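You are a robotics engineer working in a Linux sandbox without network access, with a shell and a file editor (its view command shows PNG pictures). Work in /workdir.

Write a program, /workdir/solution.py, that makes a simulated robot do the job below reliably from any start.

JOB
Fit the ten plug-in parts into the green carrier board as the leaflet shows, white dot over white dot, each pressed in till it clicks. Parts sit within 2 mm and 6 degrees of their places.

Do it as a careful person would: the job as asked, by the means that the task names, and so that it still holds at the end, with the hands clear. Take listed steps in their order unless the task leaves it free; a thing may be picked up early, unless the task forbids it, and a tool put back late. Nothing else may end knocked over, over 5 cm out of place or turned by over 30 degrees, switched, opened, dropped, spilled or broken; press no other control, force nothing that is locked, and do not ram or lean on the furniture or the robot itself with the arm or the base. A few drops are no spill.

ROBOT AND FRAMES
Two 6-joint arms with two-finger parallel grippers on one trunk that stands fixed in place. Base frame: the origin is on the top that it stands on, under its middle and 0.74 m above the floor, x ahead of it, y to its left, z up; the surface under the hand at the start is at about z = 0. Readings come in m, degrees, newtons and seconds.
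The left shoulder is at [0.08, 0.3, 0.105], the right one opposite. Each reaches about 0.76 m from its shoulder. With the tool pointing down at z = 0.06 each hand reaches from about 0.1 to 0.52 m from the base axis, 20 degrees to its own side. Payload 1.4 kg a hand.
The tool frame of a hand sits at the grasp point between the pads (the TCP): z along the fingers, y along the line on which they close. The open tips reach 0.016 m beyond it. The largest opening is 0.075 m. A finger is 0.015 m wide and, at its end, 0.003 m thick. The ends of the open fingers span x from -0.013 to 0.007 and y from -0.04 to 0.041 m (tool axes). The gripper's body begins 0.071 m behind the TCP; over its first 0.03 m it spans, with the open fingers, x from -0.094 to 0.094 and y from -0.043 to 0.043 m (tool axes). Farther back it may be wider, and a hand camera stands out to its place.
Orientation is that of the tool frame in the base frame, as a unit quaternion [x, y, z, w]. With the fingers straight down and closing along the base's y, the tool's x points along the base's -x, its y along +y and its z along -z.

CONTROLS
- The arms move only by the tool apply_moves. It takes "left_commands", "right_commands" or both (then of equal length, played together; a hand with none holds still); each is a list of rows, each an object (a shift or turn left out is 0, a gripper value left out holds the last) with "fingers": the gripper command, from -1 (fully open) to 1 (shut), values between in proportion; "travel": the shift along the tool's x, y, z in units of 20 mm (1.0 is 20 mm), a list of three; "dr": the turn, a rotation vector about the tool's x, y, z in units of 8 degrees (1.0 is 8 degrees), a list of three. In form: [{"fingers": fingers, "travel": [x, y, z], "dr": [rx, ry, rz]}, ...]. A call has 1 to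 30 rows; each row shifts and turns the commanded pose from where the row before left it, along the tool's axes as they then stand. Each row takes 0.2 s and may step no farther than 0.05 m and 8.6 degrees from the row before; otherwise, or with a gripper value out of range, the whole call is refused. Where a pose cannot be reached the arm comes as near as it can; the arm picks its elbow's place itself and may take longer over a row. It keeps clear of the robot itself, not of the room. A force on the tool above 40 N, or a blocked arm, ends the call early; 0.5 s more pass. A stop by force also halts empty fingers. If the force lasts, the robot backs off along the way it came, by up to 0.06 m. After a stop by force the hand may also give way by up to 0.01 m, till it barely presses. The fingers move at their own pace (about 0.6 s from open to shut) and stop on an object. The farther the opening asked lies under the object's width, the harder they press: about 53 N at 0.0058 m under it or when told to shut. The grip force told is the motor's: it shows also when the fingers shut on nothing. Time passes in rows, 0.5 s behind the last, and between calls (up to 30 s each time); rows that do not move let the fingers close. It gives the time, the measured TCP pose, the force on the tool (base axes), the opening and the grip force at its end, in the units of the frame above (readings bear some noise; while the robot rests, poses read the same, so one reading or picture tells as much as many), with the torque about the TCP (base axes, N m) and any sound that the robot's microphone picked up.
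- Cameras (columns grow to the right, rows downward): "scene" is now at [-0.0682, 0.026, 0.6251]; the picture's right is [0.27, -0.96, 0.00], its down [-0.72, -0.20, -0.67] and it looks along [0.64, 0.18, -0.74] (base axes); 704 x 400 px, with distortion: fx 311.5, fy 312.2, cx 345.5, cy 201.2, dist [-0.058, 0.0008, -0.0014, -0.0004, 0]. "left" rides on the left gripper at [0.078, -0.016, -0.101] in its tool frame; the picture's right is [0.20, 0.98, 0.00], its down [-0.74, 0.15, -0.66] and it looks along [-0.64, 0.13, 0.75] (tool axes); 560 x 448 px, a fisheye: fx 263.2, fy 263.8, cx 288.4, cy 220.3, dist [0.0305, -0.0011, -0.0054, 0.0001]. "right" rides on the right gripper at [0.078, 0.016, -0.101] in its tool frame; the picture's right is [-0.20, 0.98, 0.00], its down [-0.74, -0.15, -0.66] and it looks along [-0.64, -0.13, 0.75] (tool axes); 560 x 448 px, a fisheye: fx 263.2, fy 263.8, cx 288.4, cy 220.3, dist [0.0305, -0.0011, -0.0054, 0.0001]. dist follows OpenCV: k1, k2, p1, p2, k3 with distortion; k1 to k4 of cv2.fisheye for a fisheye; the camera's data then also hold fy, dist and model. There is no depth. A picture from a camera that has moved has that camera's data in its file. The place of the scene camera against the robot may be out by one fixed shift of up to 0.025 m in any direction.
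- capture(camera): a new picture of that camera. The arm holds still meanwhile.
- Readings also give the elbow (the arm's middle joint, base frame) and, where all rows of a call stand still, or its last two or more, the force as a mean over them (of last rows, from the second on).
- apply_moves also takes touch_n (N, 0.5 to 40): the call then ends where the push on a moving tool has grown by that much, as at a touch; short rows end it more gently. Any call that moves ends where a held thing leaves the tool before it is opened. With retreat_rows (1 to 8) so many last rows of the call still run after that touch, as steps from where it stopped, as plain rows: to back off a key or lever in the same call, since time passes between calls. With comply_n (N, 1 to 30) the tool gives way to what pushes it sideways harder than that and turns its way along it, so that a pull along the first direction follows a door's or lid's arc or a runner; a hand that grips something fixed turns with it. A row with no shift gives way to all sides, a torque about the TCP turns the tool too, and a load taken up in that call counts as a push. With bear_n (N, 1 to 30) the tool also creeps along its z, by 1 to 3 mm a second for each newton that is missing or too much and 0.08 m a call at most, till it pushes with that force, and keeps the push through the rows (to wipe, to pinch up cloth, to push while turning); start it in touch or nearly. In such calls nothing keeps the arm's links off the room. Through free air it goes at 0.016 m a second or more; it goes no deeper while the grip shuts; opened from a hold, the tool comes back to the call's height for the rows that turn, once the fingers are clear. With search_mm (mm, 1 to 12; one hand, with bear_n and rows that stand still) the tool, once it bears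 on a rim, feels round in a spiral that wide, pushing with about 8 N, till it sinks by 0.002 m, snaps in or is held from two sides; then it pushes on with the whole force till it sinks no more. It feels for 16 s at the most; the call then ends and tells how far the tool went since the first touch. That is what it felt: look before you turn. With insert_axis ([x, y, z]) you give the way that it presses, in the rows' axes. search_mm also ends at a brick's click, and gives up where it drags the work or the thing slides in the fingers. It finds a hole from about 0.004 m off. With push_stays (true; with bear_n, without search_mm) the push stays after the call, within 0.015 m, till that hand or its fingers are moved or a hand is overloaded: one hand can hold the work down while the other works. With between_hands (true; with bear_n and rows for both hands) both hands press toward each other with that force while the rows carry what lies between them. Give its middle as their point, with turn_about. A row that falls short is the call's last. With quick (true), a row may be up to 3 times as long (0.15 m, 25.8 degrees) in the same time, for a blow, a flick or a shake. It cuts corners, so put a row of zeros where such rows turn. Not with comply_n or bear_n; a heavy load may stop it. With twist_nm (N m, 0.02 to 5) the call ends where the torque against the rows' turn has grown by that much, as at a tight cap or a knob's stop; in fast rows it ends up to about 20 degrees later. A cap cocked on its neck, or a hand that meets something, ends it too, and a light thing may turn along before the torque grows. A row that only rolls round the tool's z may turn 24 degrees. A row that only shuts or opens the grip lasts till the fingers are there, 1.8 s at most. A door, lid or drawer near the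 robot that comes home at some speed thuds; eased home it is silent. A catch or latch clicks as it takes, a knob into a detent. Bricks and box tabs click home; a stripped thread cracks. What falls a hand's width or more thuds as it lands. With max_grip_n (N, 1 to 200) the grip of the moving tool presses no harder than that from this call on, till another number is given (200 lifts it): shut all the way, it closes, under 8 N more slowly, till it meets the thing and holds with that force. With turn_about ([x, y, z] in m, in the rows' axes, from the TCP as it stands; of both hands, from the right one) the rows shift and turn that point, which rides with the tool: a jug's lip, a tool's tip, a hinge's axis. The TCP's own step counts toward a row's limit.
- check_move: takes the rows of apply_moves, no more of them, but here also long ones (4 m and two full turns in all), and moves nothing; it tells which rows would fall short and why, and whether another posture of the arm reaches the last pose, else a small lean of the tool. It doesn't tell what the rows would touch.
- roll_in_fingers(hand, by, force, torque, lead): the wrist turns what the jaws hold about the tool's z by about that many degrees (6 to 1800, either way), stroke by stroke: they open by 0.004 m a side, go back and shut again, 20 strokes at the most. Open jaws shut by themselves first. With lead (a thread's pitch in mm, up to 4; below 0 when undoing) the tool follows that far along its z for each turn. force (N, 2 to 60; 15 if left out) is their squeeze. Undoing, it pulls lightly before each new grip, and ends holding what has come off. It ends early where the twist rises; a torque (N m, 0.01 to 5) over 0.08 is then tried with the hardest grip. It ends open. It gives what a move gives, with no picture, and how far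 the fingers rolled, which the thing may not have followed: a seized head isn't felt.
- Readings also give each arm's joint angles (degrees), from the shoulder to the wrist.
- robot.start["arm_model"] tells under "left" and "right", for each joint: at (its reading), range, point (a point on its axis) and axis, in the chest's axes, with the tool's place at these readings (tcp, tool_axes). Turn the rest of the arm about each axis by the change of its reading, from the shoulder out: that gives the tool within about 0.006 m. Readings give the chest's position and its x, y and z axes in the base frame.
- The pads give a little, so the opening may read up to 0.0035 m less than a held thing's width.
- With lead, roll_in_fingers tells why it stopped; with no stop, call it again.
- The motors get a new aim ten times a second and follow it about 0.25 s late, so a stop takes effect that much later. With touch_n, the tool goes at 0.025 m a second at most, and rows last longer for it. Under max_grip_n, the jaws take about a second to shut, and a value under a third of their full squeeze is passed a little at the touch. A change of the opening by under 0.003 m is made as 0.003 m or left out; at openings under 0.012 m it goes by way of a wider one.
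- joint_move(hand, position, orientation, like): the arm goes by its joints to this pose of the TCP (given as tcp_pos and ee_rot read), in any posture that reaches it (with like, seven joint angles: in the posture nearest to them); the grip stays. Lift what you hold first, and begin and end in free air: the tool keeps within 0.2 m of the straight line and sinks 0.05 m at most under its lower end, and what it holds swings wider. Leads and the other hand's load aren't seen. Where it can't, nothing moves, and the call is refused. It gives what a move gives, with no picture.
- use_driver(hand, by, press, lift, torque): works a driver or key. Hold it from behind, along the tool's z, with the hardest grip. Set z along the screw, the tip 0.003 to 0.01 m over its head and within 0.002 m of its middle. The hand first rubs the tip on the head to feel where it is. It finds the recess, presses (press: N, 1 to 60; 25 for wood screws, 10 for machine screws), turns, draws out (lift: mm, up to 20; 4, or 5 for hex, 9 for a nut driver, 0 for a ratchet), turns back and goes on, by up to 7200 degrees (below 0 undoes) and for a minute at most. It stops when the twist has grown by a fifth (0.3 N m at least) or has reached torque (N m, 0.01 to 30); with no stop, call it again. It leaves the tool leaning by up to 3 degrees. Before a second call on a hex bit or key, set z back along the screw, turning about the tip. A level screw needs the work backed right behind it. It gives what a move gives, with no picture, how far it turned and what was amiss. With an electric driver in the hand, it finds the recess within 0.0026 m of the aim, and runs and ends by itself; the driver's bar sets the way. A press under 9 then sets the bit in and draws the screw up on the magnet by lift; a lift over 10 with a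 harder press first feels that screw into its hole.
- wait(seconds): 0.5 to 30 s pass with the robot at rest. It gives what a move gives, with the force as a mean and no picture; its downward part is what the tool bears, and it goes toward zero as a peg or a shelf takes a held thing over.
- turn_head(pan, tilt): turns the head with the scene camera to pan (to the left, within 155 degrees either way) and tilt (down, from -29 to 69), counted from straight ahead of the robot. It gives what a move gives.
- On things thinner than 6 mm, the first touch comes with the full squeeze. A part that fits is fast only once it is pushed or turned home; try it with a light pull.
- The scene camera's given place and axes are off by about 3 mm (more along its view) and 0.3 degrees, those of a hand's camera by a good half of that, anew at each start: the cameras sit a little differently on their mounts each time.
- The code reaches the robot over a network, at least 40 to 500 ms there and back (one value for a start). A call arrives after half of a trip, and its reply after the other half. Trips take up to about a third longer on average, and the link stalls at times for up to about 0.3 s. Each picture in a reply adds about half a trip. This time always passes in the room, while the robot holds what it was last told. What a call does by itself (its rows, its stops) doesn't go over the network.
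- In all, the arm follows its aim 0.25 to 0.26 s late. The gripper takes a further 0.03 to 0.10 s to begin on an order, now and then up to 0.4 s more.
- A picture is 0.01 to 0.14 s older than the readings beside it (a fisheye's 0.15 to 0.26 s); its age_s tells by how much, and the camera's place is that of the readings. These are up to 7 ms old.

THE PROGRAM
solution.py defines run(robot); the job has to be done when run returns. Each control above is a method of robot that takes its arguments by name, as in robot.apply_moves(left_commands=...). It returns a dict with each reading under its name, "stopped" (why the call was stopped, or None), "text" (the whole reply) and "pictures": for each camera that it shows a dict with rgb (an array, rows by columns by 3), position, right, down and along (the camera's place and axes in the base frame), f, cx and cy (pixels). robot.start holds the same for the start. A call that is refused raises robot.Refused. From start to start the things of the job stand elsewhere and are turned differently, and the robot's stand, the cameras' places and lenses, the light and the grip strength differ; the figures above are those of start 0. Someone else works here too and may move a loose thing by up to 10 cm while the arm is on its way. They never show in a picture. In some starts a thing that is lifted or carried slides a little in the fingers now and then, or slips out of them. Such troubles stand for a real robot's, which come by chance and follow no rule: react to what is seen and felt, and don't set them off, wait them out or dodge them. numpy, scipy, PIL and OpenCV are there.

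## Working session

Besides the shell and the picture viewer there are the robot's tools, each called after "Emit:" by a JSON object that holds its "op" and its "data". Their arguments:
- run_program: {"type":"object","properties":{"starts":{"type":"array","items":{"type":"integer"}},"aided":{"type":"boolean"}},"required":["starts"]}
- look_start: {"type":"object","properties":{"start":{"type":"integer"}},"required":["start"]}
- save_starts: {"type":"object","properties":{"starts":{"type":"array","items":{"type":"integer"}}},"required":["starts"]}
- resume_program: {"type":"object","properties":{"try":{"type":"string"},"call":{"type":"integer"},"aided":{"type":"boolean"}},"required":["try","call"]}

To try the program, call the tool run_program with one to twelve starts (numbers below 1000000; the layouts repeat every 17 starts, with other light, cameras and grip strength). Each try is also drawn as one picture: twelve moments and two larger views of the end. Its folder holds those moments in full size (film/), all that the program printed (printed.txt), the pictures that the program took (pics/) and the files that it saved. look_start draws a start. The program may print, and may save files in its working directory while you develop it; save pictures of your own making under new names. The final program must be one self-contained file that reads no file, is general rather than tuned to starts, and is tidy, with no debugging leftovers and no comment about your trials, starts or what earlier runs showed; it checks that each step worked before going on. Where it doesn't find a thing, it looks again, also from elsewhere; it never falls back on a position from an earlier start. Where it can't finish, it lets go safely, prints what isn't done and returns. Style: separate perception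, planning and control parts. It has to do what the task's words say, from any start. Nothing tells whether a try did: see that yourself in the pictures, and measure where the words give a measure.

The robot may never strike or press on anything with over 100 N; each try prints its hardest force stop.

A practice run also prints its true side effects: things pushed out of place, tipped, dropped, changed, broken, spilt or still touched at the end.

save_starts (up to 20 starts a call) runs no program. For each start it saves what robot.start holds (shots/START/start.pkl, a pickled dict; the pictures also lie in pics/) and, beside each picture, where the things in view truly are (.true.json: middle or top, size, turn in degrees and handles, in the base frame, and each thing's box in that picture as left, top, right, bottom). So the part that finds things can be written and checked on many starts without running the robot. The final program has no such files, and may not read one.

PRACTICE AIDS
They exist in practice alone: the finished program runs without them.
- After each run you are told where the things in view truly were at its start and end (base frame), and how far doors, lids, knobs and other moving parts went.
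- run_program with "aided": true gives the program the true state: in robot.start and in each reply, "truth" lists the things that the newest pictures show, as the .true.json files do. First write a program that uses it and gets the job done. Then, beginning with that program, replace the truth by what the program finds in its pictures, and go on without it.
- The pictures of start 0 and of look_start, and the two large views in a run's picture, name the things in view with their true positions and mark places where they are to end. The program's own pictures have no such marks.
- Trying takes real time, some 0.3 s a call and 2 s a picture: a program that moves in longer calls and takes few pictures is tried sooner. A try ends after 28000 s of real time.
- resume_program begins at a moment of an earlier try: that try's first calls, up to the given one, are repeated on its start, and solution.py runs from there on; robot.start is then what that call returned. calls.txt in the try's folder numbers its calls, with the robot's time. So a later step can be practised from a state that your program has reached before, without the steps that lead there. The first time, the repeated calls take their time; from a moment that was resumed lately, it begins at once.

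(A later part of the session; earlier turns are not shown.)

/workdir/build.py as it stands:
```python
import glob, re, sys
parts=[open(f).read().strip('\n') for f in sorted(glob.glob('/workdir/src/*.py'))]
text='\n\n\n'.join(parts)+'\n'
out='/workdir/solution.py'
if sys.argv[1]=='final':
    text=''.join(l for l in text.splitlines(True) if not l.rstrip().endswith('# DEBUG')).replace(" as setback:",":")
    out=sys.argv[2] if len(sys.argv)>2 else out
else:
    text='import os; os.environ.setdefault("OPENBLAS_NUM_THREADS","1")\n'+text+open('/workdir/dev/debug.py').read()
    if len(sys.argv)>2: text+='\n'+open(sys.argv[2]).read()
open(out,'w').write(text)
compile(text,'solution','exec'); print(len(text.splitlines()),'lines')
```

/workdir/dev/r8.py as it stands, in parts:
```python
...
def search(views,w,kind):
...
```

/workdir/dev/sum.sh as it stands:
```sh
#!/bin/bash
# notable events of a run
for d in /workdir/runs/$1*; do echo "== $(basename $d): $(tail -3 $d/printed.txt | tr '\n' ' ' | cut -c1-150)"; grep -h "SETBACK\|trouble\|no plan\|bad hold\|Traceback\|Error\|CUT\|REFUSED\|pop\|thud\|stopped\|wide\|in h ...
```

```bash
cd /workdir; cat > dev/press.py <<'E'
import re,sys,glob,numpy as np
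rows=[]
for run in sys.argv[1:]:
  for f in sorted(glob.glob(f'/workdir/runs/{run}*/log.txt')):
    cur=None;kind=None;k=0
    for l in open(f):
        l=re.sub(' +',' ',l)
        if '=====' in l: kind=l.split('===== ')[1].split()[1]; k=0
        if 'LANDED' in l:
            k+=1; cur=dict(run=f.split('/')[-2],n=l.split()[0][1:],kind=kind,k=k,off=None,z={},snap=None); rows.append(cur)
        elif cur is not None and 'bear_n' in l:
            F=int(re.search(r"bear_n': (\d+)",l)[1]); cur['z'][F]=[float(x) for x in re.search(r"\} \[([^]]*)\]",l)[1].split()]
            if 'snap' in l and cur['snap'] is None: cur['snap']=F
        elif cur is not None and 'socket b' in l and cur['off'] is None and cur['z']: cur['off']=eval(l.split('OFF')[1])
        elif cur is not None and (' miss ' in l or 'trouble' in l): cur=None
        elif cur is not None and 'snap' in l and cur['snap'] is None: cur['snap']=1
from collections import Counter
print(len(rows),Counter(r['snap'] for r in rows))
for r in sorted([r for r in rows if r['off'] and r['snap'] not in (1,12)],key=lambda r:r['off'][2]):
    z=r['z']; d=lambda a,b: f"{z[b][2]-z[a][2]:5.1f}" if a in z and b in z else '    -'
    if 20 in z: print(f"{r['run']:13}{r['n']:>4} {r['kind'][:4]} k{r['k']} xy {np.hypot(*r['off'][:2]):3.1f} z {r['off'][2]:4.1f} d20{d(12,20)} d30{d(20,30)} {r['snap'] or 'NO'}")
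E
python dev/press.py 031 032 033 034 035 036 037 > tmp/press.txt; head -1 tmp/press.txt; wc -l tmp/press.txt; awk 'NR>1{b=int($8+10)-10; c[b" "$NF]++} END{for(k in c) print k, c[k]}' tmp/press.txt | sort -n; grep -E " (NO|30)$" tmp/press.txt
```

```text
394 Counter({20: 228, None: 114, 12: 33, 30: 19})
315 tmp/press.txt
-2 20 6
-1 20 19
-1 30 1
-1 NO 1
0 20 69
1 20 66
1 30 1
1 NO 3
2 20 34
2 30 3
2 NO 9
3 20 17
3 30 1
3 NO 36
4 20 10
4 30 7
4 NO 15
5 20 7
5 30 6
6 NO 3
031_start10   536 fuse k1 xy 0.9 z -0.3 d20 -1.4 d30 -3.5 30
037_start130  149 driv k2 xy 2.0 z -0.1 d20 -0.3 d30 -2.0 NO
032_start2    217 regu k1 xy 0.8 z  1.1 d20 -0.7 d30 -4.9 NO
031_start9    461 rela k1 xy 1.5 z  1.4 d20 -0.6 d30 -1.9 NO
031_start6    545 fuse k1 xy 0.4 z  1.6 d20 -1.2 d30 -3.4 30
031_start9    149 driv k1 xy 1.2 z  1.6 d20 -1.0 d30 -2.4 NO
032_start7    757 fuse k1 xy 0.4 z  2.3 d20 -0.9 d30 -3.2 30
033_start5    472 proc k1 xy 1.0 z  2.3 d20 -1.2 d30 -2.8 NO
033_start0   1613 regu k1 xy 0.9 z  2.4 d20 -0.9 d30 -6.9 30
031_start16   309 proc k1 xy 0.8 z  2.7 d20 -1.1 d30 -2.7 NO
033_start0     48 driv k1 xy 1.4 z  2.7 d20 -0.8 d30 -3.5 NO
032_start4    334 regu k1 xy 1.4 z  2.8 d20 -1.2 d30 -2.4 NO
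032_start7    104 driv k1 xy 1.3 z  2.8 d20 -0.8 d30 -3.0 NO
032_start8    371 proc k1 xy 1.8 z  2.8 d20 -0.4 d30 -4.4 NO
034_start28   132 driv k1 xy 0.7 z  2.8 d20 -0.5 d30 -3.8 30
037_start130  208 driv k6 xy 0.9 z  2.8 d20 -0.4 d30 -2.1 NO
032_start8    104 driv k1 xy 1.6 z  2.9 d20 -0.4 d30 -4.8 NO
033_start9    664 radi k1 xy 1.1 z  2.9 d20 -1.3 d30 -2.5 NO
031_start10   474 rela k1 xy 0.4 z  3.0 d20 -1.1 d30 -7.1 30
033_start1     49 driv k1 xy 1.2 z  3.0 d20 -1.5 d30 -2.6 NO
031_start12   348 radi k1 xy 1.5 z  3.1 d20 -1.4 d30 -5.1 NO
032_start7    236 driv k1 xy 1.3 z  3.1 d20 -0.8 d30 -2.0 NO
031_start9    281 proc k1 xy 1.4 z  3.2 d20 -1.0 d30 -2.6 NO
033_start5    845 rela k1 xy 1.7 z  3.2 d20 -0.4 d30 -2.1 NO
031_start15    76 driv k1 xy 1.3 z  3.3 d20 -0.8 d30 -2.5 NO
031_start15   495 rela k1 xy 1.1 z  3.3 d20 -0.8 d30 -2.0 NO
031_start9     47 driv k1 xy 0.9 z  3.3 d20 -0.9 d30 -2.8 NO
031_start9    189 driv k1 xy 1.3 z  3.3 d20 -1.0 d30 -2.3 NO
033_start9    489 proc k2 xy 0.2 z  3.3 d20 -0.7 d30 -2.0 NO
033_start11   550 proc k1 xy 1.5 z  3.4 d20 -1.4 d30 -2.3 NO
033_start5    157 driv k1 xy 0.9 z  3.4 d20 -0.6 d30 -2.3 NO
033_start11   561 proc k2 xy 0.1 z  3.5 d20 -0.6 d30 -2.1 NO
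033_start3    133 driv k1 xy 0.4 z  3.5 d20 -1.2 d30 -2.6 NO
033_start3    961 fuse k1 xy 1.0 z  3.5 d20 -0.8 d30 -2.2 NO
033_start5    935 fuse k1 xy 1.2 z  3.5 d20 -0.5 d30 -2.3 NO
033_start9     45 driv k1 xy 1.6 z  3.5 d20 -1.1 d30 -2.7 NO
034_start28   322 proc k1 xy 1.4 z  3.5 d20 -1.4 d30 -2.4 NO
034_start28   335 proc k2 xy 0.2 z  3.5 d20 -0.6 d30 -2.1 NO
031_start6     79 driv k1 xy 1.8 z  3.6 d20 -1.2 d30 -3.4 NO
031_start6    459 rela k1 xy 1.3 z  3.6 d20 -0.9 d30 -2.4 NO
032_start13    73 driv k1 xy 1.7 z  3.6 d20 -0.9 d30 -3.9 NO
032_start8    196 driv k1 xy 1.2 z  3.6 d20 -0.3 d30 -4.7 NO
032_start15    80 driv k1 xy 0.9 z  3.7 d20 -1.0 d30 -2.2 NO
032_start7    351 proc k2 xy 0.5 z  3.7 d20 -0.9 d30 -2.4 NO
033_start11   652 radi k1 xy 0.7 z  3.7 d20 -0.6 d30 -2.2 NO
033_start9    478 proc k1 xy 1.9 z  3.7 d20 -1.2 d30 -2.3 NO
033_start9    954 fuse k1 xy 1.2 z  3.7 d20 -0.8 d30 -3.3 NO
037_start62   127 driv k1 xy 0.2 z  3.7 d20 -0.8 d30 -1.9 NO
032_start13   161 driv k1 xy 0.8 z  3.8 d20 -0.9 d30 -2.8 NO
031_start10   266 proc k1 xy 0.1 z  3.9 d20 -1.7 d30 -2.5 NO
031_start11   316 proc k1 xy 1.6 z  3.9 d20 -1.3 d30 -2.5 NO
033_start10   529 proc k1 xy 0.5 z  3.9 d20 -1.4 d30 -2.6 NO
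033_start10   963 fuse k1 xy 0.8 z  3.9 d20 -0.9 d30 -3.0 NO
034_start28   410 radi k1 xy 1.6 z  3.9 d20 -0.5 d30 -2.2 NO
034_start79   371 proc k2 xy 0.6 z  3.9 d20 -0.4 d30 -2.3 NO
032_start2    385 radi k1 xy 0.9 z  4.0 d20 -1.0 d30 -4.5 NO
034_start28   522 rela k1 xy 1.8 z  4.0 d20 -0.4 d30 -2.3 NO
037_start130  181 driv k4 xy 0.4 z  4.0 d20 -0.3 d30 -3.1 NO
032_start13    89 driv k2 xy 0.8 z  4.1 d20 -1.1 d30 -2.7 NO
032_start4    579 radi k1 xy 0.2 z  4.1 d20 -1.0 d30 -7.3 30
033_start0     63 driv k2 xy 0.3 z  4.1 d20 -0.8 d30 -6.2 30
033_start0   1195 buzz k1 xy 2.2 z  4.1 d20 -0.7 d30 -2.1 NO
033_start9     55 driv k2 xy 1.2 z  4.1 d20 -1.3 d30 -2.2 NO
037_start130  135 driv k1 xy 1.9 z  4.1 d20 -0.6 d30 -3.4 NO
031_start16   527 rela k1 xy 1.2 z  4.2 d20 -0.4 d30 -2.5 NO
032_start8    337 regu k1 xy 0.4 z  4.2 d20 -0.4 d30 -6.8 30
034_start45   460 proc k1 xy 1.0 z  4.2 d20 -1.0 d30 -2.1 NO
031_start15   401 radi k1 xy 0.8 z  4.3 d20 -0.9 d30 -3.3 30
033_start0   1260 rela k1 xy 1.2 z  4.3 d20 -0.4 d30 -3.3 NO
032_start8    119 driv k2 xy 0.5 z  4.4 d20 -0.5 d30 -5.0 NO
033_start3    973 fuse k2 xy 0.3 z  4.4 d20 -0.6 d30 -6.9 30
034_start62   124 driv k1 xy 0.4 z  4.4 d20 -1.0 d30 -2.0 NO
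034_start79   463 radi k1 xy 0.9 z  4.4 d20 -1.0 d30 -3.8 30
034_start79   357 proc k1 xy 0.3 z  4.5 d20 -1.2 d30 -2.4 NO
032_start7    336 proc k1 xy 0.6 z  4.6 d20 -1.8 d30 -2.2 NO
031_start6    355 radi k1 xy 0.4 z  4.7 d20 -1.3 d30 -7.0 30
037_start130  196 driv k5 xy 0.3 z  4.7 d20 -0.7 d30 -1.7 NO
033_start11   589 proc k4 xy 0.6 z  5.3 d20 -0.4 d30 -6.2 30
034_start45   715 fuse k1 xy 0.6 z  5.4 d20 -0.5 d30 -7.0 30
031_start14   377 radi k1 xy 0.4 z  5.6 d20 -1.7 d30 -2.1 30
032_start7    132 driv k3 xy 0.1 z  5.6 d20 -1.4 d30 -7.3 30
033_start1    898 sens k2 xy 0.6 z  5.7 d20 -1.0 d30 -3.0 30
033_start3   1166 driv k2 xy 0.5 z  5.8 d20 -1.2 d30 -2.2 30
033_start1   1375 fuse k6 xy 0.2 z  6.0 d20 -0.8 d30 -2.2 NO
033_start11   576 proc k3 xy 0.3 z  6.1 d20 -0.5 d30 -2.5 NO
033_start1   1307 fuse k1 xy 0.6 z  6.2 d20 -0.9 d30 -2.5 NO
```

```bash
cd /workdir; cp -r src old/src_v8; python build.py dev && tail -3 solution.py && cd dev && (timeout 560 python plan_test.py "range(17)" 2>&1 | tail -22 | cut -c1-220)
```

```text
2539 lines
    def __exit__(s, t, e, tb):
        if isinstance(e, Exception) and not isinstance(e, (Setback, SystemError)): note(told(e))
        return super().__exit__(t, e, tb)
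start 6 board [ 0.332 -0.019  0.018] -90 10 parts
    driv:r(5.0) l  | driv:l(1.2)  | driv:r(0.6)  | regu:l(9.4) r  | proc:r(2.6)  | sens:l(1.1)  | radi:r(3.1)  | buzz:r(0.8)  | rela:r-36>48(6.8) l  | fuse:l(9.2) l-36>48 l  11.0
start 7 board [ 0.299 -0.007  0.018] -90 10 parts
    driv:l(0.3)  | driv:l(6.1)  | driv:r(0.4)  | regu:l(4.2) r  | proc:r(2.3)  | sens:l(0.6)  | radi:r(2.0)  | buzz:r(0.6)  | rela:r(9.0) r-36>48 r  | fuse:l(9.5) l48>-36 l  12.3
start 8 board [0.309 0.299 0.018] -90 10 parts
    driv:l(0.3)  | driv:l(0.5)  | driv:l(0.3)  | regu:l(3.6)  | proc:l(1.7)  | sens:l(0.4)  | radi:l(5.2)  | buzz:l(0.6)  | rela:r-36>48(6.4) l  | fuse:l48>-36(6.6) l  8.9
start 9 board [0.306 0.078 0.018] -90 10 parts
    driv:l(0.7)  | driv:l(0.3)  | driv:r(3.0) l  | regu:l(5.7) l  | proc:l(1.7)  | sens:l(0.4)  | radi:l(2.9)  | buzz:r(0.6)  | rela:r48>-36(6.5) l  | fuse:l(9.2) l-36>48 l  12.2
start 10 board [0.328 0.006 0.018] -90 10 parts
    driv:l(0.3)  | driv:l(0.7)  | driv:r(1.5)  | regu:l(4.4) r  | proc:r(4.5) l  | sens:r18>18(5.0) r  | radi:r(1.7)  | buzz:r(3.5)  | rela:r48>-36(7.1) r  | fuse:r48>-36(9.4) r  12.3
start 11 board [0.26  0.105 0.018] -90 9 parts
    driv:l(4.5)  | driv:r(3.0) l  | driver:missing | regu:l-18>-18(12.5) l  | proc:l(3.2)  | sens:l(0.4)  | radi:l(3.0)  | buzz:r(0.6)  | rela:l(8.9) l48>-36 l  | fuse:l-36>48(8.0) l  14.7
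start 12 board [ 0.301 -0.053  0.018] -90 10 parts
    driv:r(1.1)  | driv:r(4.5) r  | driv:r(0.3)  | regu:l(4.6) r  | proc:r(4.2) r  | sens:r(2.4)  | radi:r(4.5) r  | buzz:r(0.6)  | rela:r-18>-18(12.6) r-36>48 r  | fuse:l48>-36(7.4) l  16.0
start 13 board [0.32  0.157 0.018] -90 10 parts
    driv:l(0.3)  | driv:l(0.3)  | driv:l(1.2)  | regu:l(1.8)  | proc:l(5.6) l  | sens:l(1.7)  | radi:r(5.6) l  | buzz:r(1.6)  | rela:l(13.3) r48>-36 l  | fuse:l(9.9) l-36>48 l  15.6
start 14 board [0.3   0.09  0.018] -90 10 parts
    driv:l(2.7)  | driv:l(0.3)  | driv:r(3.1) l  | regu:l(5.1) l  | proc:r(4.5) l  | sens:l(0.9)  | radi:r(2.5)  | buzz:r(0.6)  | rela:r(9.0) r-36>48 l  | fuse:l-36>48(7.3) l  13.9
start 15 board [ 0.317 -0.024  0.018] -90 10 parts
    driv:l(0.3)  | driv:l(1.5)  | driv:r(0.4)  | regu:l(4.8) r  | proc:r(8.3) l  | sens:r18>18(5.5) r  | radi:r(1.7)  | buzz:r(0.6)  | rela:r48>-36(7.2) r  | fuse:l-36>48(6.7) l  9.8
start 16 board [0.317 0.074 0.018] -90 10 parts
    driv:l(0.3)  | driv:l18>18(4.1) l  | driv:r(2.9) l  | regu:l(2.2)  | proc:r(4.4) l  | sens:l(0.8)  | radi:r(2.1)  | buzz:r(0.6)  | rela:l(9.0) r48>-36 l  | fuse:r18>18(12.0) r-36>48 l  15.0
```

Emit:
{"op": "run_program", "data": {"starts": [170,171,172,173,174,175,176,177,178], "aided": true}}

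```text
start 170: the program ran to its end; ended at 709 s after 467 calls; force stops 0; side effects: none; picture: runs/038_start170/film.png
truly, at the start (base frame, m): motor driver module middle [0.454, 0.183, 0.011], turned 81.0 degrees; motor driver module middle [0.312, 0.427, 0.011], turned -140.0 degrees; motor driver module middle [0.205, -0.064, 0.011], turned 59.0 degrees; regulator module middle [0.136, 0.222, 0.01], turned 90.0 degrees; processor module middle [0.298, 0.009, 0.007], turned 168.0 degrees; motion sensor module middle [0.09, 0.462, 0.009], turned 8.0 degrees; radio module middle [0.188, 0.226, 0.01], turned -91.0 degrees; power relay middle [0.156, 0.295, 0.009], turned 177.0 degrees; fuse cartridge middle [0.359, 0.343, 0.005], turned 67.0 degrees; round buzzer middle [0.46, 0.044, 0.009], turned -158.0 degrees; leaflet middle [0.599, 0.219, 0.133], turned -93.0 degrees
truly, at the end (base frame, m): motor driver module middle [0.361, 0.262, 0.028], turned -90.0 degrees; motor driver module middle [0.361, 0.216, 0.028], turned -90.0 degrees; motor driver module middle [0.361, 0.17, 0.028], turned -90.0 degrees; regulator module middle [0.361, 0.121, 0.028], turned -90.0 degrees; processor module middle [0.315, 0.248, 0.025], turned -90.0 degrees; motion sensor module middle [0.315, 0.182, 0.027], turned -90.0 degrees; radio module middle [0.315, 0.126, 0.028], turned -90.0 degrees; power relay middle [0.271, 0.248, 0.03], turned 90.0 degrees; fuse cartridge middle [0.271, 0.19, 0.028], turned 89.0 degrees; round buzzer middle [0.271, 0.132, 0.026], turned -67.0 degrees
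All ten parts are fitted.
{' miss ': 4}
real 458 waiting 256 cpu 80 MB 309 calls 467 sim 708.8

start 171: the program ran to its end; ended at 1236 s after 585 calls; force stops 0; side effects: none; picture: runs/038_start171/film.png
truly, at the start (base frame, m): motor driver module middle [0.328, 0.174, 0.011], turned 88.0 degrees; motor driver module middle [0.148, 0.246, 0.011], turned -128.0 degrees; motor driver module middle [0.281, -0.234, 0.011], turned -136.0 degrees; regulator module middle [0.08, -0.028, 0.01], turned -45.0 degrees; processor module middle [0.342, -0.29, 0.007], turned 20.0 degrees; motion sensor module middle [0.375, -0.139, 0.009], turned -56.0 degrees; radio module middle [0.413, -0.021, 0.01], turned 116.0 degrees; power relay middle [0.364, -0.206, 0.009], turned 20.0 degrees; fuse cartridge middle [0.397, 0.037, 0.005], turned 106.0 degrees; round buzzer middle [0.203, -0.193, 0.009], turned -145.0 degrees; leaflet middle [0.551, 0.002, 0.133], turned -88.0 degrees
truly, at the end (base frame, m): motor driver module middle [0.311, 0.062, 0.028], turned -90.0 degrees; motor driver module middle [0.311, -0.03, 0.028], turned -90.0 degrees; motor driver module middle [0.311, 0.016, 0.028], turned -90.0 degrees; regulator module middle [0.311, -0.079, 0.028], turned -90.0 degrees; processor module middle [0.265, 0.048, 0.025], turned -90.0 degrees; motion sensor module middle [0.265, -0.018, 0.027], turned -90.0 degrees; radio module middle [0.265, -0.074, 0.028], turned -91.0 degrees; power relay middle [0.221, 0.048, 0.03], turned 90.0 degrees; fuse cartridge middle [0.221, -0.01, 0.028], turned -90.0 degrees; round buzzer middle [0.221, -0.068, 0.026], turned -176.0 degrees
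All ten parts are fitted.
{' miss ': 3, '40 N': 1}
real 628 waiting 372 cpu 111 MB 324 calls 585 sim 1235.4

start 172: the program ran to its end; ended at 716 s after 458 calls; force stops 1, the hardest at 40 N; side effects: none; picture: runs/038_start172/film.png
truly, at the start (base frame, m): motor driver module middle [0.291, 0.455, 0.011], turned 102.0 degrees; motor driver module middle [0.16, 0.228, 0.011], turned -16.0 degrees; motor driver module middle [0.072, 0.114, 0.011], turned -62.0 degrees; regulator module middle [0.463, 0.439, 0.01], turned -69.0 degrees; processor module middle [0.134, 0.447, 0.007], turned -33.0 degrees; motion sensor module middle [0.103, 0.57, 0.009], turned 53.0 degrees; radio module middle [0.174, 0.003, 0.01], turned -177.0 degrees; power relay middle [0.456, 0.208, 0.009], turned -12.0 degrees; fuse cartridge middle [0.482, 0.493, 0.005], turned -63.0 degrees; round buzzer middle [0.415, 0.105, 0.009], turned 65.0 degrees; leaflet middle [0.613, 0.294, 0.133], turned -89.0 degrees
truly, at the end (base frame, m): motor driver module middle [0.361, 0.362, 0.028], turned -90.0 degrees; motor driver module middle [0.361, 0.316, 0.028], turned -90.0 degrees; motor driver module middle [0.361, 0.27, 0.028], turned -90.0 degrees; regulator module middle [0.361, 0.221, 0.028], turned -90.0 degrees; processor module middle [0.315, 0.348, 0.025], turned -90.0 degrees; motion sensor module middle [0.315, 0.282, 0.027], turned -90.0 degrees; radio module middle [0.315, 0.226, 0.028], turned -90.0 degrees; power relay middle [0.271, 0.348, 0.03], turned 90.0 degrees; fuse cartridge middle [0.271, 0.29, 0.028], turned 89.0 degrees; round buzzer middle [0.271, 0.232, 0.026], turned 97.0 degrees
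All ten parts are fitted.
{' miss ': 4, '40 N': 1}
real 434 waiting 245 cpu 70 MB 326 calls 458 sim 716.3

start 173: the program ran to its end; ended at 896 s after 571 calls; force stops 0; side effects: none; picture: runs/038_start173/film.png
truly, at the start (base frame, m): motor driver module middle [0.421, 0.38, 0.011], turned -156.0 degrees; motor driver module middle [0.119, 0.133, 0.011], turned 112.0 degrees; motor driver module middle [0.416, -0.091, 0.011], turned 100.0 degrees; regulator module middle [0.299, 0.334, 0.01], turned -69.0 degrees; processor module middle [0.121, -0.133, 0.007], turned 94.0 degrees; motion sensor module middle [0.159, 0.214, 0.009], turned 79.0 degrees; radio module middle [0.35, 0.266, 0.01], turned 77.0 degrees; power relay middle [0.168, 0.054, 0.009], turned 115.0 degrees; round buzzer middle [0.204, -0.061, 0.009], turned 90.0 degrees; leaflet middle [0.612, 0.07, 0.133], turned -90.0 degrees
truly, at the end (base frame, m): motor driver module middle [0.361, 0.162, 0.028], turned -90.0 degrees; motor driver module middle [0.361, 0.116, 0.028], turned -90.0 degrees; motor driver module middle [0.361, 0.07, 0.028], turned -90.0 degrees; regulator module middle [0.361, 0.021, 0.028], turned -90.0 degrees; processor module middle [0.315, 0.148, 0.025], turned -90.0 degrees; motion sensor module middle [0.315, 0.082, 0.027], turned -90.0 degrees; radio module middle [0.315, 0.026, 0.028], turned -90.0 degrees; power relay middle [0.271, 0.148, 0.03], turned -90.0 degrees; fuse cartridge middle [0.271, 0.09, 0.028], turned -90.0 degrees; round buzzer middle [0.271, 0.032, 0.026], turned 60.0 degrees
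All ten parts are fitted.
{'SETBACK': 1}
real 556 waiting 302 cpu 109 MB 328 calls 571 sim 895.8

start 174: the program ran to its end; ended at 925 s after 528 calls; force stops 1, the hardest at 40 N; side effects: none; picture: runs/038_start174/film.png
truly, at the start (base frame, m): motor driver module middle [0.438, 0.19, 0.011], turned 96.0 degrees; motor driver module middle [0.183, 0.24, 0.011], turned -175.0 degrees; motor driver module middle [0.424, -0.142, 0.011], turned 36.0 degrees; regulator module middle [0.333, -0.093, 0.01], turned -92.0 degrees; processor module middle [0.175, 0.006, 0.007], turned 48.0 degrees; motion sensor module middle [0.418, 0.323, 0.009], turned -1.0 degrees; radio module middle [0.138, -0.179, 0.01], turned -37.0 degrees; power relay middle [0.436, 0.083, 0.009], turned -44.0 degrees; fuse cartridge middle [0.362, 0.237, 0.005], turned 78.0 degrees; round buzzer middle [0.236, -0.108, 0.009], turned 26.0 degrees; leaflet middle [0.594, 0.005, 0.133], turned -96.0 degrees
truly, at the end (base frame, m): motor driver module middle [0.361, 0.162, 0.028], turned -90.0 degrees; motor driver module middle [0.361, 0.116, 0.028], turned -90.0 degrees; motor driver module middle [0.361, 0.07, 0.028], turned -90.0 degrees; regulator module middle [0.361, 0.021, 0.028], turned -90.0 degrees; processor module middle [0.315, 0.148, 0.025], turned -90.0 degrees; motion sensor module middle [0.315, 0.082, 0.027], turned -90.0 degrees; radio module middle [0.315, 0.026, 0.028], turned -90.0 degrees; power relay middle [0.271, 0.148, 0.03], turned 91.0 degrees; fuse cartridge middle [0.271, 0.09, 0.028], turned -90.0 degrees; round buzzer middle [0.271, 0.032, 0.026], turned 87.0 degrees
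All ten parts are fitted.
{'SETBACK': 1, '40 N': 1}
real 546 waiting 299 cpu 105 MB 333 calls 528 sim 925.1

start 175: the program ran to its end; ended at 1204 s after 650 calls; force stops 0; side effects: none; picture: runs/038_start175/film.png
truly, at the start (base frame, m): motor driver module middle [0.445, 0.041, 0.011], turned 91.0 degrees; motor driver module middle [0.514, 0.354, 0.011], turned 39.0 degrees; motor driver module middle [0.447, -0.179, 0.011], turned -94.0 degrees; regulator module middle [0.467, 0.16, 0.01], turned -159.0 degrees; processor module middle [0.131, -0.074, 0.007], turned -33.0 degrees; motion sensor module middle [0.162, 0.102, 0.009], turned -27.0 degrees; radio module middle [0.452, 0.098, 0.01], turned -148.0 degrees; power relay middle [0.272, -0.238, 0.009], turned 60.0 degrees; fuse cartridge middle [0.143, 0.059, 0.005], turned -27.0 degrees; round buzzer middle [0.204, -0.112, 0.009], turned -62.0 degrees; leaflet middle [0.611, 0.09, 0.133], turned -90.0 degrees
truly, at the end (base frame, m): motor driver module middle [0.361, 0.162, 0.028], turned -90.0 degrees; motor driver module middle [0.361, 0.07, 0.028], turned -90.0 degrees; motor driver module middle [0.361, 0.116, 0.028], turned -90.0 degrees; regulator module middle [0.361, 0.021, 0.028], turned -90.0 degrees; processor module middle [0.315, 0.148, 0.025], turned -90.0 degrees; motion sensor module middle [0.315, 0.082, 0.027], turned -90.0 degrees; radio module middle [0.315, 0.026, 0.028], turned -90.0 degrees; power relay middle [0.271, 0.148, 0.03], turned -90.0 degrees; fuse cartridge middle [0.271, 0.09, 0.028], turned -90.0 degrees; round buzzer middle [0.271, 0.032, 0.026], turned 150.0 degrees
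All ten parts are fitted.
{'SETBACK': 1, ' miss ': 5}
real 608 waiting 377 cpu 104 MB 321 calls 650 sim 1203.7

start 176: the program ran to its end; ended at 865 s after 475 calls; force stops 0; side effects: none; picture: runs/038_start176/film.png
truly, at the start (base frame, m): motor driver module middle [0.129, -0.169, 0.011], turned -113.0 degrees; motor driver module middle [0.385, 0.164, 0.011], turned -126.0 degrees; motor driver module middle [0.198, -0.15, 0.011], turned -30.0 degrees; regulator module middle [0.125, 0.209, 0.01], turned 67.0 degrees; processor module middle [0.171, -0.015, 0.007], turned -165.0 degrees; motion sensor module middle [0.264, 0.21, 0.009], turned 171.0 degrees; radio module middle [0.477, -0.104, 0.01], turned 108.0 degrees; power relay middle [0.236, -0.28, 0.009], turned 17.0 degrees; fuse cartridge middle [0.143, 0.124, 0.005], turned 72.0 degrees; round buzzer middle [0.221, -0.22, 0.009], turned 50.0 degrees; leaflet middle [0.617, -0.009, 0.133], turned -90.0 degrees
truly, at the end (base frame, m): motor driver module middle [0.361, -0.03, 0.028], turned -90.0 degrees; motor driver module middle [0.361, 0.062, 0.028], turned -90.0 degrees; motor driver module middle [0.361, 0.016, 0.028], turned -90.0 degrees; regulator module middle [0.361, -0.079, 0.028], turned -90.0 degrees; processor module middle [0.315, 0.048, 0.025], turned -90.0 degrees; motion sensor module middle [0.315, -0.018, 0.027], turned -90.0 degrees; radio module middle [0.315, -0.074, 0.028], turned -90.0 degrees; power relay middle [0.271, 0.048, 0.03], turned -90.0 degrees; fuse cartridge middle [0.271, -0.01, 0.028], turned -90.0 degrees; round buzzer middle [0.271, -0.068, 0.026], turned 170.0 degrees
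All ten parts are fitted.
{'40 N': 1}
real 506 waiting 278 cpu 93 MB 323 calls 475 sim 865.3

start 177: the program ran to its end; ended at 1011 s after 582 calls; force stops 0; side effects: none; picture: runs/038_start177/film.png
truly, at the start (base frame, m): motor driver module middle [0.284, 0.17, 0.011], turned -119.0 degrees; motor driver module middle [0.102, 0.169, 0.011], turned -100.0 degrees; motor driver module middle [0.379, -0.23, 0.011], turned 154.0 degrees; regulator module middle [0.16, -0.04, 0.01], turned 28.0 degrees; processor module middle [0.439, -0.183, 0.007], turned -64.0 degrees; motion sensor module middle [0.472, 0.266, 0.009], turned 94.0 degrees; radio module middle [0.264, -0.295, 0.01], turned 169.0 degrees; power relay middle [0.318, -0.276, 0.009], turned 121.0 degrees; fuse cartridge middle [0.445, 0.115, 0.005], turned 96.0 degrees; round buzzer middle [0.268, -0.22, 0.009], turned 124.0 degrees; leaflet middle [0.605, -0.07, 0.133], turned -88.0 degrees
truly, at the end (base frame, m): motor driver module middle [0.361, 0.062, 0.028], turned -90.0 degrees; motor driver module middle [0.361, -0.03, 0.028], turned -90.0 degrees; motor driver module middle [0.361, 0.016, 0.028], turned -90.0 degrees; regulator module middle [0.361, -0.079, 0.028], turned -90.0 degrees; processor module middle [0.315, 0.048, 0.025], turned -90.0 degrees; motion sensor module middle [0.315, -0.018, 0.027], turned -90.0 degrees; radio module middle [0.315, -0.074, 0.028], turned -90.0 degrees; power relay middle [0.271, 0.048, 0.03], turned -90.0 degrees; fuse cartridge middle [0.271, -0.01, 0.028], turned -90.0 degrees; round buzzer middle [0.271, -0.068, 0.026], turned 154.0 degrees
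All ten parts are fitted.
{' miss ': 2}
real 584 waiting 331 cpu 108 MB 326 calls 582 sim 1011.4

start 178: the program ran to its end; ended at 1012 s after 537 calls; force stops 0; side effects: none; picture: runs/038_start178/film.png
truly, at the start (base frame, m): motor driver module middle [0.299, 0.547, 0.011], turned 99.0 degrees; motor driver module middle [0.421, 0.313, 0.011], turned 31.0 degrees; motor driver module middle [0.307, 0.093, 0.011], turned -92.0 degrees; regulator module middle [0.119, 0.448, 0.01], turned 84.0 degrees; processor module middle [0.349, 0.019, 0.007], turned -58.0 degrees; motion sensor module middle [0.326, 0.599, 0.009], turned 85.0 degrees; radio module middle [0.188, 0.219, 0.01], turned 110.0 degrees; power relay middle [0.122, 0.078, 0.009], turned 67.0 degrees; fuse cartridge middle [0.454, 0.248, 0.005], turned -33.0 degrees; round buzzer middle [0.364, 0.115, 0.009], turned 113.0 degrees; leaflet middle [0.61, 0.315, 0.133], turned -92.0 degrees
truly, at the end (base frame, m): motor driver module middle [0.361, 0.362, 0.028], turned -90.0 degrees; motor driver module middle [0.361, 0.27, 0.028], turned -90.0 degrees; motor driver module middle [0.361, 0.316, 0.028], turned -90.0 degrees; regulator module middle [0.361, 0.221, 0.028], turned -90.0 degrees; processor module middle [0.315, 0.348, 0.025], turned -90.0 degrees; motion sensor module middle [0.315, 0.282, 0.027], turned -90.0 degrees; radio module middle [0.315, 0.226, 0.028], turned -90.0 degrees; power relay middle [0.271, 0.348, 0.03], turned -90.0 degrees; fuse cartridge middle [0.271, 0.29, 0.028], turned 90.0 degrees; round buzzer middle [0.271, 0.232, 0.026], turned -67.0 degrees
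All ten parts are fitted.
{'SETBACK': 1, 'left the tool': 3, ' miss ': 4, '40 N': 1}
real 643 waiting 316 cpu 179 MB 390 calls 537 sim 1011.5
```

```bash
cd /workdir; cat src/b_things.py; W=170 N=8 dev/sum.sh 038 | cut -c1-170
```

```text
# Colours of a material's upward and sideways faces, as multiples of the table's colour.
MATERIALS = {
    "green": ((0.22, 0.62, 0.42), (0.15, 0.40, 0.28)),
    "grey": ((0.62, 0.70, 0.95), (0.40, 0.45, 0.60)),
    "white": ((1.20, 1.33, 1.65), (0.75, 0.82, 0.98)),
    "print": ((0.75, 1.00, 1.10), (0.75, 1.00, 1.10)),
    "lining": ((0.50, 0.55, 0.65), (0.50, 0.55, 0.65)),
    "dark": ((0.15, 0.17, 0.20), (0.13, 0.14, 0.16)),
    "black": ((0.25, 0.28, 0.36), (0.15, 0.17, 0.21)),
    "red": ((0.92, 0.25, 0.30), (0.60, 0.15, 0.18)),
    "blue": ((0.32, 0.62, 1.35), (0.12, 0.25, 0.65)),
    "navy": ((0.18, 0.40, 1.10), (0.10, 0.22, 0.60)),
    "purple": ((0.65, 0.32, 1.10), (0.40, 0.18, 0.70)),
    "yellow": ((1.15, 1.05, 0.20), (0.75, 0.65, 0.10)),
    "orange": ((1.25, 0.72, 0.25), (0.85, 0.45, 0.14)),
    "teal": ((0.25, 0.95, 1.00), (0.12, 0.55, 0.55)),
    "metal": ((0.90, 1.00, 1.25), (0.65, 0.70, 0.82)),
    "fin gaps": ((0.45, 0.50, 0.60), (0.65, 0.70, 0.82)),
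    "shadow": ((0.30, 0.30, 0.30), (0.30, 0.30, 0.30)),
    "can on black": ((0.90, 1.00, 1.25), (0.22, 0.25, 0.30)),
    "can on yellow": ((0.90, 1.00, 1.25), (0.85, 0.75, 0.15)),
    "copper": ((0.70, 0.35, 0.18), (0.55, 0.26, 0.12)),
    "finger": ((0.27, 0.30, 0.38), (0.27, 0.30, 0.38)),
}

BOARD_HEIGHT = 0.018      # top of the green board over the table
SOCKET_HEIGHT = 5.7
SOCKET_WALL = 2.2

# Plug-in modules: length and width. Each has a long header at -x, a short one and the dot at +x.
MODULES = {"driver": (28, 24), "regulator": (34, 22), "processor": (56, 26), "sensor": (22, 18), "radio": (38, 20)}

# The board's places in the order of the leaflet: part, middle, field colour, label width.
# The board's x runs to the right along its rows, its y from the buzzer's row to the drivers'.
Place = namedtuple("Place", "kind at colour label")
PLACES = [Place(*place) for place in (
    ("driver", (-71.8, 44.8), "red", 24), ("driver", (-25.8, 44.8), "red", 24), ("driver", (20.1, 44.8), "red", 24),
    ("regulator", (69.0, 44.8), "blue", 31),
    ("processor", (-57.9, -1.0), "black", 32),
    ("sensor", (8.15, -1.0), "purple", 20.5),
    ("radio", (64.1, -1.0), "yellow", 16),
    ("relay", (-58.0, -44.95), "orange", 17), ("fuse", (0.1, -44.95), "teal", 13), ("buzzer", (58.1, -44.95), "black", 21))]


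def seat_on_board(place):
    return shift(*np.multiply(PLACES[place].at, MM), 0)


@lru_cache(None)
def board_model():
    model = Model()
    model.sockets = [[] for _ in PLACES]
    model.add("plate", "grey", (0, 0), (237, 170.5), (-BOARD_HEIGHT / MM, -11))
    model.add("board", "green", (0, 0), (203.7, 141), (-1.6, 0))

    def socket(name, at, size, floor):
        model.add(name, "white", at, np.add(size, SOCKET_WALL * (1 + np.ndim(size))), (0, SOCKET_HEIGHT))
        model.hollow(name, "lining", floor, at, size, 0.3)
        model.sockets[name[0]].append(model.solids[-1])

    for index, (kind, (x, y), colour, label) in enumerate(PLACES):
        if kind in MODULES:
            length, width = MODULES[kind]
            field, end = (length + 8.8, width + 8.8), length / 2 - 2.5
            socket((index, "long"), (x - end, y), (5.3, width + 0.25), "dark")
            socket((index, "short"), (x + end, y + 3), (5.3, width - 5.75), "dark")
            model.add((index, "dot"), "white", (x + end, y - width / 2 + 1.27), 2.43, (0, 0.1))
        else:
            field, size = {"relay": ((29, 23), (20.2, 14.2)), "fuse": ((29, 18), (20.2, 9.2)),
                           "buzzer": ((27, 27), 9.3)}[kind]
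            socket((index, "socket"), (x, y), size, colour)
        model.add("outline", "white", (x, y), np.add(field, 1), (0, 0.03))
        model.add(index, colour, (x, y), field, (0, 0.06))
        model.add("label", "print", (x, y - field[1] / 2 - 3.4), (label, 3.7), (0, 0.03))
    return model.done()


# ---- The parts. Each has its origin under the middle of its plug, and the board's axes once it is seated.

HEADER_HEIGHT, PCB_TOP = 8.5, 10.1
PLUGS = {"relay": (24, 18, 25), "fuse": (22, 10, 20), "buzzer": (18, 18, 17)}
PCB_COLOURS = {"driver": "red", "regulator": "navy", "processor": "black", "sensor": "purple", "radio": "yellow"}

# What stands on each module: material, middle, size or radius, height over the PCB.
COMPONENTS = {
    "driver": [("fin gaps", (0, 0.1), (15.2, 15), 2.1)] + [("metal", (3.45 * i, 0.1), (1.4, 15), 10.8) for i in range(-2, 3)],
    "regulator": [("black", (-4.7, 0.5), (11.2, 11.2), 6.5), ("metal", (5.9, 4.8), 3.7, 9.8),
                  ("metal", (5.9, -4.7), 3.7, 9.8)],
    "processor": [("can on black", (-2.9, -0.1), (22.1, 18.1), 3.9), ("metal", (15.6, -9.6), (8, 6), 3),
                  ("black", (15.2, 3.5), (7.5, 7), 2)],
    "sensor": [("white", (0, 0), (9.8, 13.7), 7.8)],
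    "radio": [("can on yellow", (-5.05, 0), (13.8, 13.8), 3.25), ("copper", (7.8, 0.3), 2.9, 9)],
}


@lru_cache(None)
def part_model(kind):
    model = Model()
    if kind == "buzzer":
        return model.add("body", "black", (0, 0), 8.95, (0, 17)).add("hole", "metal", (0, 0), 1.4, (17, 17.1)).done()
    if kind in PLUGS:
        length, width, height = PLUGS[kind]
        plug, body, size = ("black", "orange", (19.7, 13.8)) if kind == "relay" else ("teal", "teal", (19.8, 8.6))
        model.add("plug", plug, (0, 0), size, (0, 7)).add("body", body, (0, 0), (length, width), (7, height))
        if kind == "fuse":
            model.add("print", "print", (0, 0), (14.5, 4.6), (height, height + 0.1))
        return model.done()
    length, width = MODULES[kind]
    model.add("long", "black", (2.5 - length / 2, 0), (5, width - 0.4), (0, HEADER_HEIGHT))
    model.add("short", "black", (length / 2 - 2.5, 3), (5, width - 6.4), (0, HEADER_HEIGHT))
    model.add("pcb", PCB_COLOURS[kind], (0, 0), (length, width), (HEADER_HEIGHT, PCB_TOP))
    model.add("dot", "white", (length / 2 - 3, 3 - width / 2), 2.5, (PCB_TOP, PCB_TOP + 0.15))
    for index, (material, at, size, height) in enumerate(COMPONENTS[kind]):
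        model.add(index if kind != "driver" else index > 0, material, at, size, (PCB_TOP, PCB_TOP + height))
    if kind == "sensor":
        top = PCB_TOP + COMPONENTS[kind][0][3]
        model.add("arrow", "dark", (0, -1.95), (2, 6), (top, top + 0.1))
        model.add_hull("arrow", "dark", [(x, y, z) for x, y in ((-3.3, 0.35), (3.3, 0.35), (0, 5.35)) for z in (top, top + 0.1)])
    return model.done()


@lru_cache(None)
def shadow_model(kind):
    return Model().add("shadow", "shadow", (0, 0), np.subtract(MODULES[kind], (10, 1)), (0, 0.05)).done()


def shadows(kind, pose):
    """The shadow under a module that stands, with its pose in the module's frame."""
    return [(shadow_model(kind), np.eye(4))] if kind in MODULES and pose[Z, Z] > 0.97 else []


# How many ways round a part fits its socket.
SYMMETRY = {**dict.fromkeys(MODULES, 1), "relay": 2, "fuse": 2, "buzzer": 12}

# Grips from above: the direction of closing, width, height of the fingertips, whether they leave the socket free.
TOP_GRIPS = {
    "driver": [(0, 15.2, 14, True), (90, 15, 14, True)],
    "sensor": [(0, 9.8, 13, True), (90, 13.7, 13, True)],
    "regulator": [(0, 34, 4, False), (90, 22, 5, True)],
    "processor": [(0, 56, 4, False), (90, 26, 5, True)],
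    "radio": [(0, 38, 4, False), (90, 20, 5, True)],
    "relay": [(0, 24, 13, True), (90, 18, 13, True)],
    "fuse": [(0, 22, 11.5, True), (90, 10, 11.5, True)],
    "buzzer": [(angle, 17.5, 11, True) for angle in range(0, 180, 30)],
}

# Grips for a part that lies: the axis of closing, width, where the pads go.
SIDE_GRIPS = {
    **{kind: [(X, length, (0, 1, 6.5)), (Y, width, (0, 0, 8))] for kind, (length, width) in MODULES.items()},
    "relay": [(X, 24, (0, 0, 15)), (Y, 18, (0, 0, 15)), (Z, 25, (0, 0, 12.5))],
    "fuse": [(X, 22, (0, 0, 13)), (Y, 10, (0, 0, 13)), (Z, 20, (0, 0, 10))],
    "buzzer": [(X, 18, (0, 0, 8.5)), (Y, 18, (0, 0, 8.5)), (Z, 17, (0, 0, 8.5))],
}


@lru_cache(None)
def part_boxes(kind):
    """One or two boxes round a part: the lower and upper corners of each."""
    model = part_model(kind)
    tall = model.points[model.points[:, Z] > (PCB_TOP + 1) * MM]
    return [(model.low, (*model.high[:2], PCB_TOP * MM)), ((*tall.min(0)[:2], 0), tall.max(0))][kind in PLUGS:]


def on_table(model, pose):
    """A part that is turned like this, with its middle over the origin and its lowest point on the table."""
    return shift(*-carry(pose, model.middle)[:2], -carry(pose, model.points)[:, Z].min()) @ pose


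@lru_cache(None)
def resting_faces(kind):
    """The poses of a part that stands, lies on a side, stands on an end or is upside down."""
    return [on_table(part_model(kind), turn) for turn in [np.eye(4), *spin(X, rad([90, -90])), *spin(Y, rad([90, -90])), spin(X, np.pi)]]


@lru_cache(None)
def any_tilts(kind):
    """Poses of a part on the table with each of 26 directions upward."""
    ups = [unit(up) for up in itertools.product((0, 1, -1), repeat=3) if any(up)]
    turns = [spin(Y, -np.arccos(up[Z])) @ spin(Z, -np.arctan2(up[Y], up[X])) for up in ups]
    return [on_table(part_model(kind), turn) for turn in turns]


# ---- The gripper, in the tool's frame. A finger's sections: z, back, inner and outer front, inner and outer face.

FINGER_SECTIONS = [(15.7, -4.5, 5.0, 7.1, 0.17, 2.15), (-11.3, -31.9, 12.4, 6.3, 0.7, 7.6), (-50, -56, 20.5, 7, 4.6, 24)]
FINGER_ROOT = [(-26, -42, 14, 6, 3, 13), (-48, -60, 20, 11, 3, 27), (-75, -70, 22, 20, 2, 27)]


def add_fingers(model, sections, opening):
    rings = [[(back, inner, z), (back, outer, z), (front, inner, z), (corner, outer, z)]
             for z, back, front, corner, inner, outer in sections]
    for side in (-1, 1):
        for upper, lower in zip(rings, rings[1:]):
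            model.add_hull(side, "finger", (np.array(upper + lower) + (0, opening / 2, 0)) * (1, side, 1))
    return model


@lru_cache(64)
def finger_model(opening):
    return add_fingers(Model(), FINGER_SECTIONS, opening).done()


@lru_cache(64)
def gripper_bulk(opening):
    """A generous shape round the gripper behind its fingertips."""
    model = add_fingers(Model(), FINGER_ROOT, opening)
    return model.add("body", "finger", (-36, 0), (116, 100), (-200, -63)).done()
== 038_start170: All ten parts are fitted. {' miss ': 4} real 458 waiting 256 cpu 80 MB 309 calls 467 sim 708.8 
== 038_start171: All ten parts are fitted. {' miss ': 3, '40 N': 1} real 628 waiting 372 cpu 111 MB 324 calls 585 sim 1235.4 
== 038_start172: All ten parts are fitted. {' miss ': 4, '40 N': 1} real 434 waiting 245 cpu 70 MB 326 calls 458 sim 716.3 
[397 615s] call left 8 {'bear_n': 30} [272.8 349. 47. ] w 17.00 heard: snap | stopped in row 8 (left hand): the force on the tool passed its limit at 40 N (the readings a
== 038_start173: All ten parts are fitted. {'SETBACK': 1} real 556 waiting 302 cpu 109 MB 328 calls 571 sim 895.8 
[114 249s] SETBACK the part isn't where it was seen
== 038_start174: All ten parts are fitted. {'SETBACK': 1, '40 N': 1} real 546 waiting 299 cpu 105 MB 333 calls 528 sim 925.1 
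[162 345s] call left 8 {'bear_n': 30} [359.8 69.2 45.8] w 13.90 heard: snap | stopped in row 4 (left hand): the force on the tool passed its limit at 40 N (the readings a
[235 466s] SETBACK the part isn't where it was seen
== 038_start175: All ten parts are fitted. {'SETBACK': 1, ' miss ': 5} real 608 waiting 377 cpu 104 MB 321 calls 650 sim 1203.7 
[99 205s] SETBACK the part isn't where it was seen
== 038_start176: All ten parts are fitted. {'40 N': 1} real 506 waiting 278 cpu 93 MB 323 calls 475 sim 865.3 
== 038_start177: All ten parts are fitted. {' miss ': 2} real 584 waiting 331 cpu 108 MB 326 calls 582 sim 1011.4 
== 038_start178: All ten parts are fitted. {'SETBACK': 1, 'left the tool': 3, ' miss ': 4, '40 N': 1} real 643 waiting 316 cpu 179 MB 390 calls 537 sim 1011.5 
[146 264s] call left 24 {} [422.2 301.9 69.6] w 0.00 stopped in row 13 (left hand): the held thing left the tool; the commanded pose is now the measured one
[146 264s] trouble: stopped in row 13 (left hand): the held thing left the tool; the commanded pose is now the measured one
[150 268s] SETBACK stopped in row 13 (left hand): the held thing left the tool; the commanded pose is now the measured one
```

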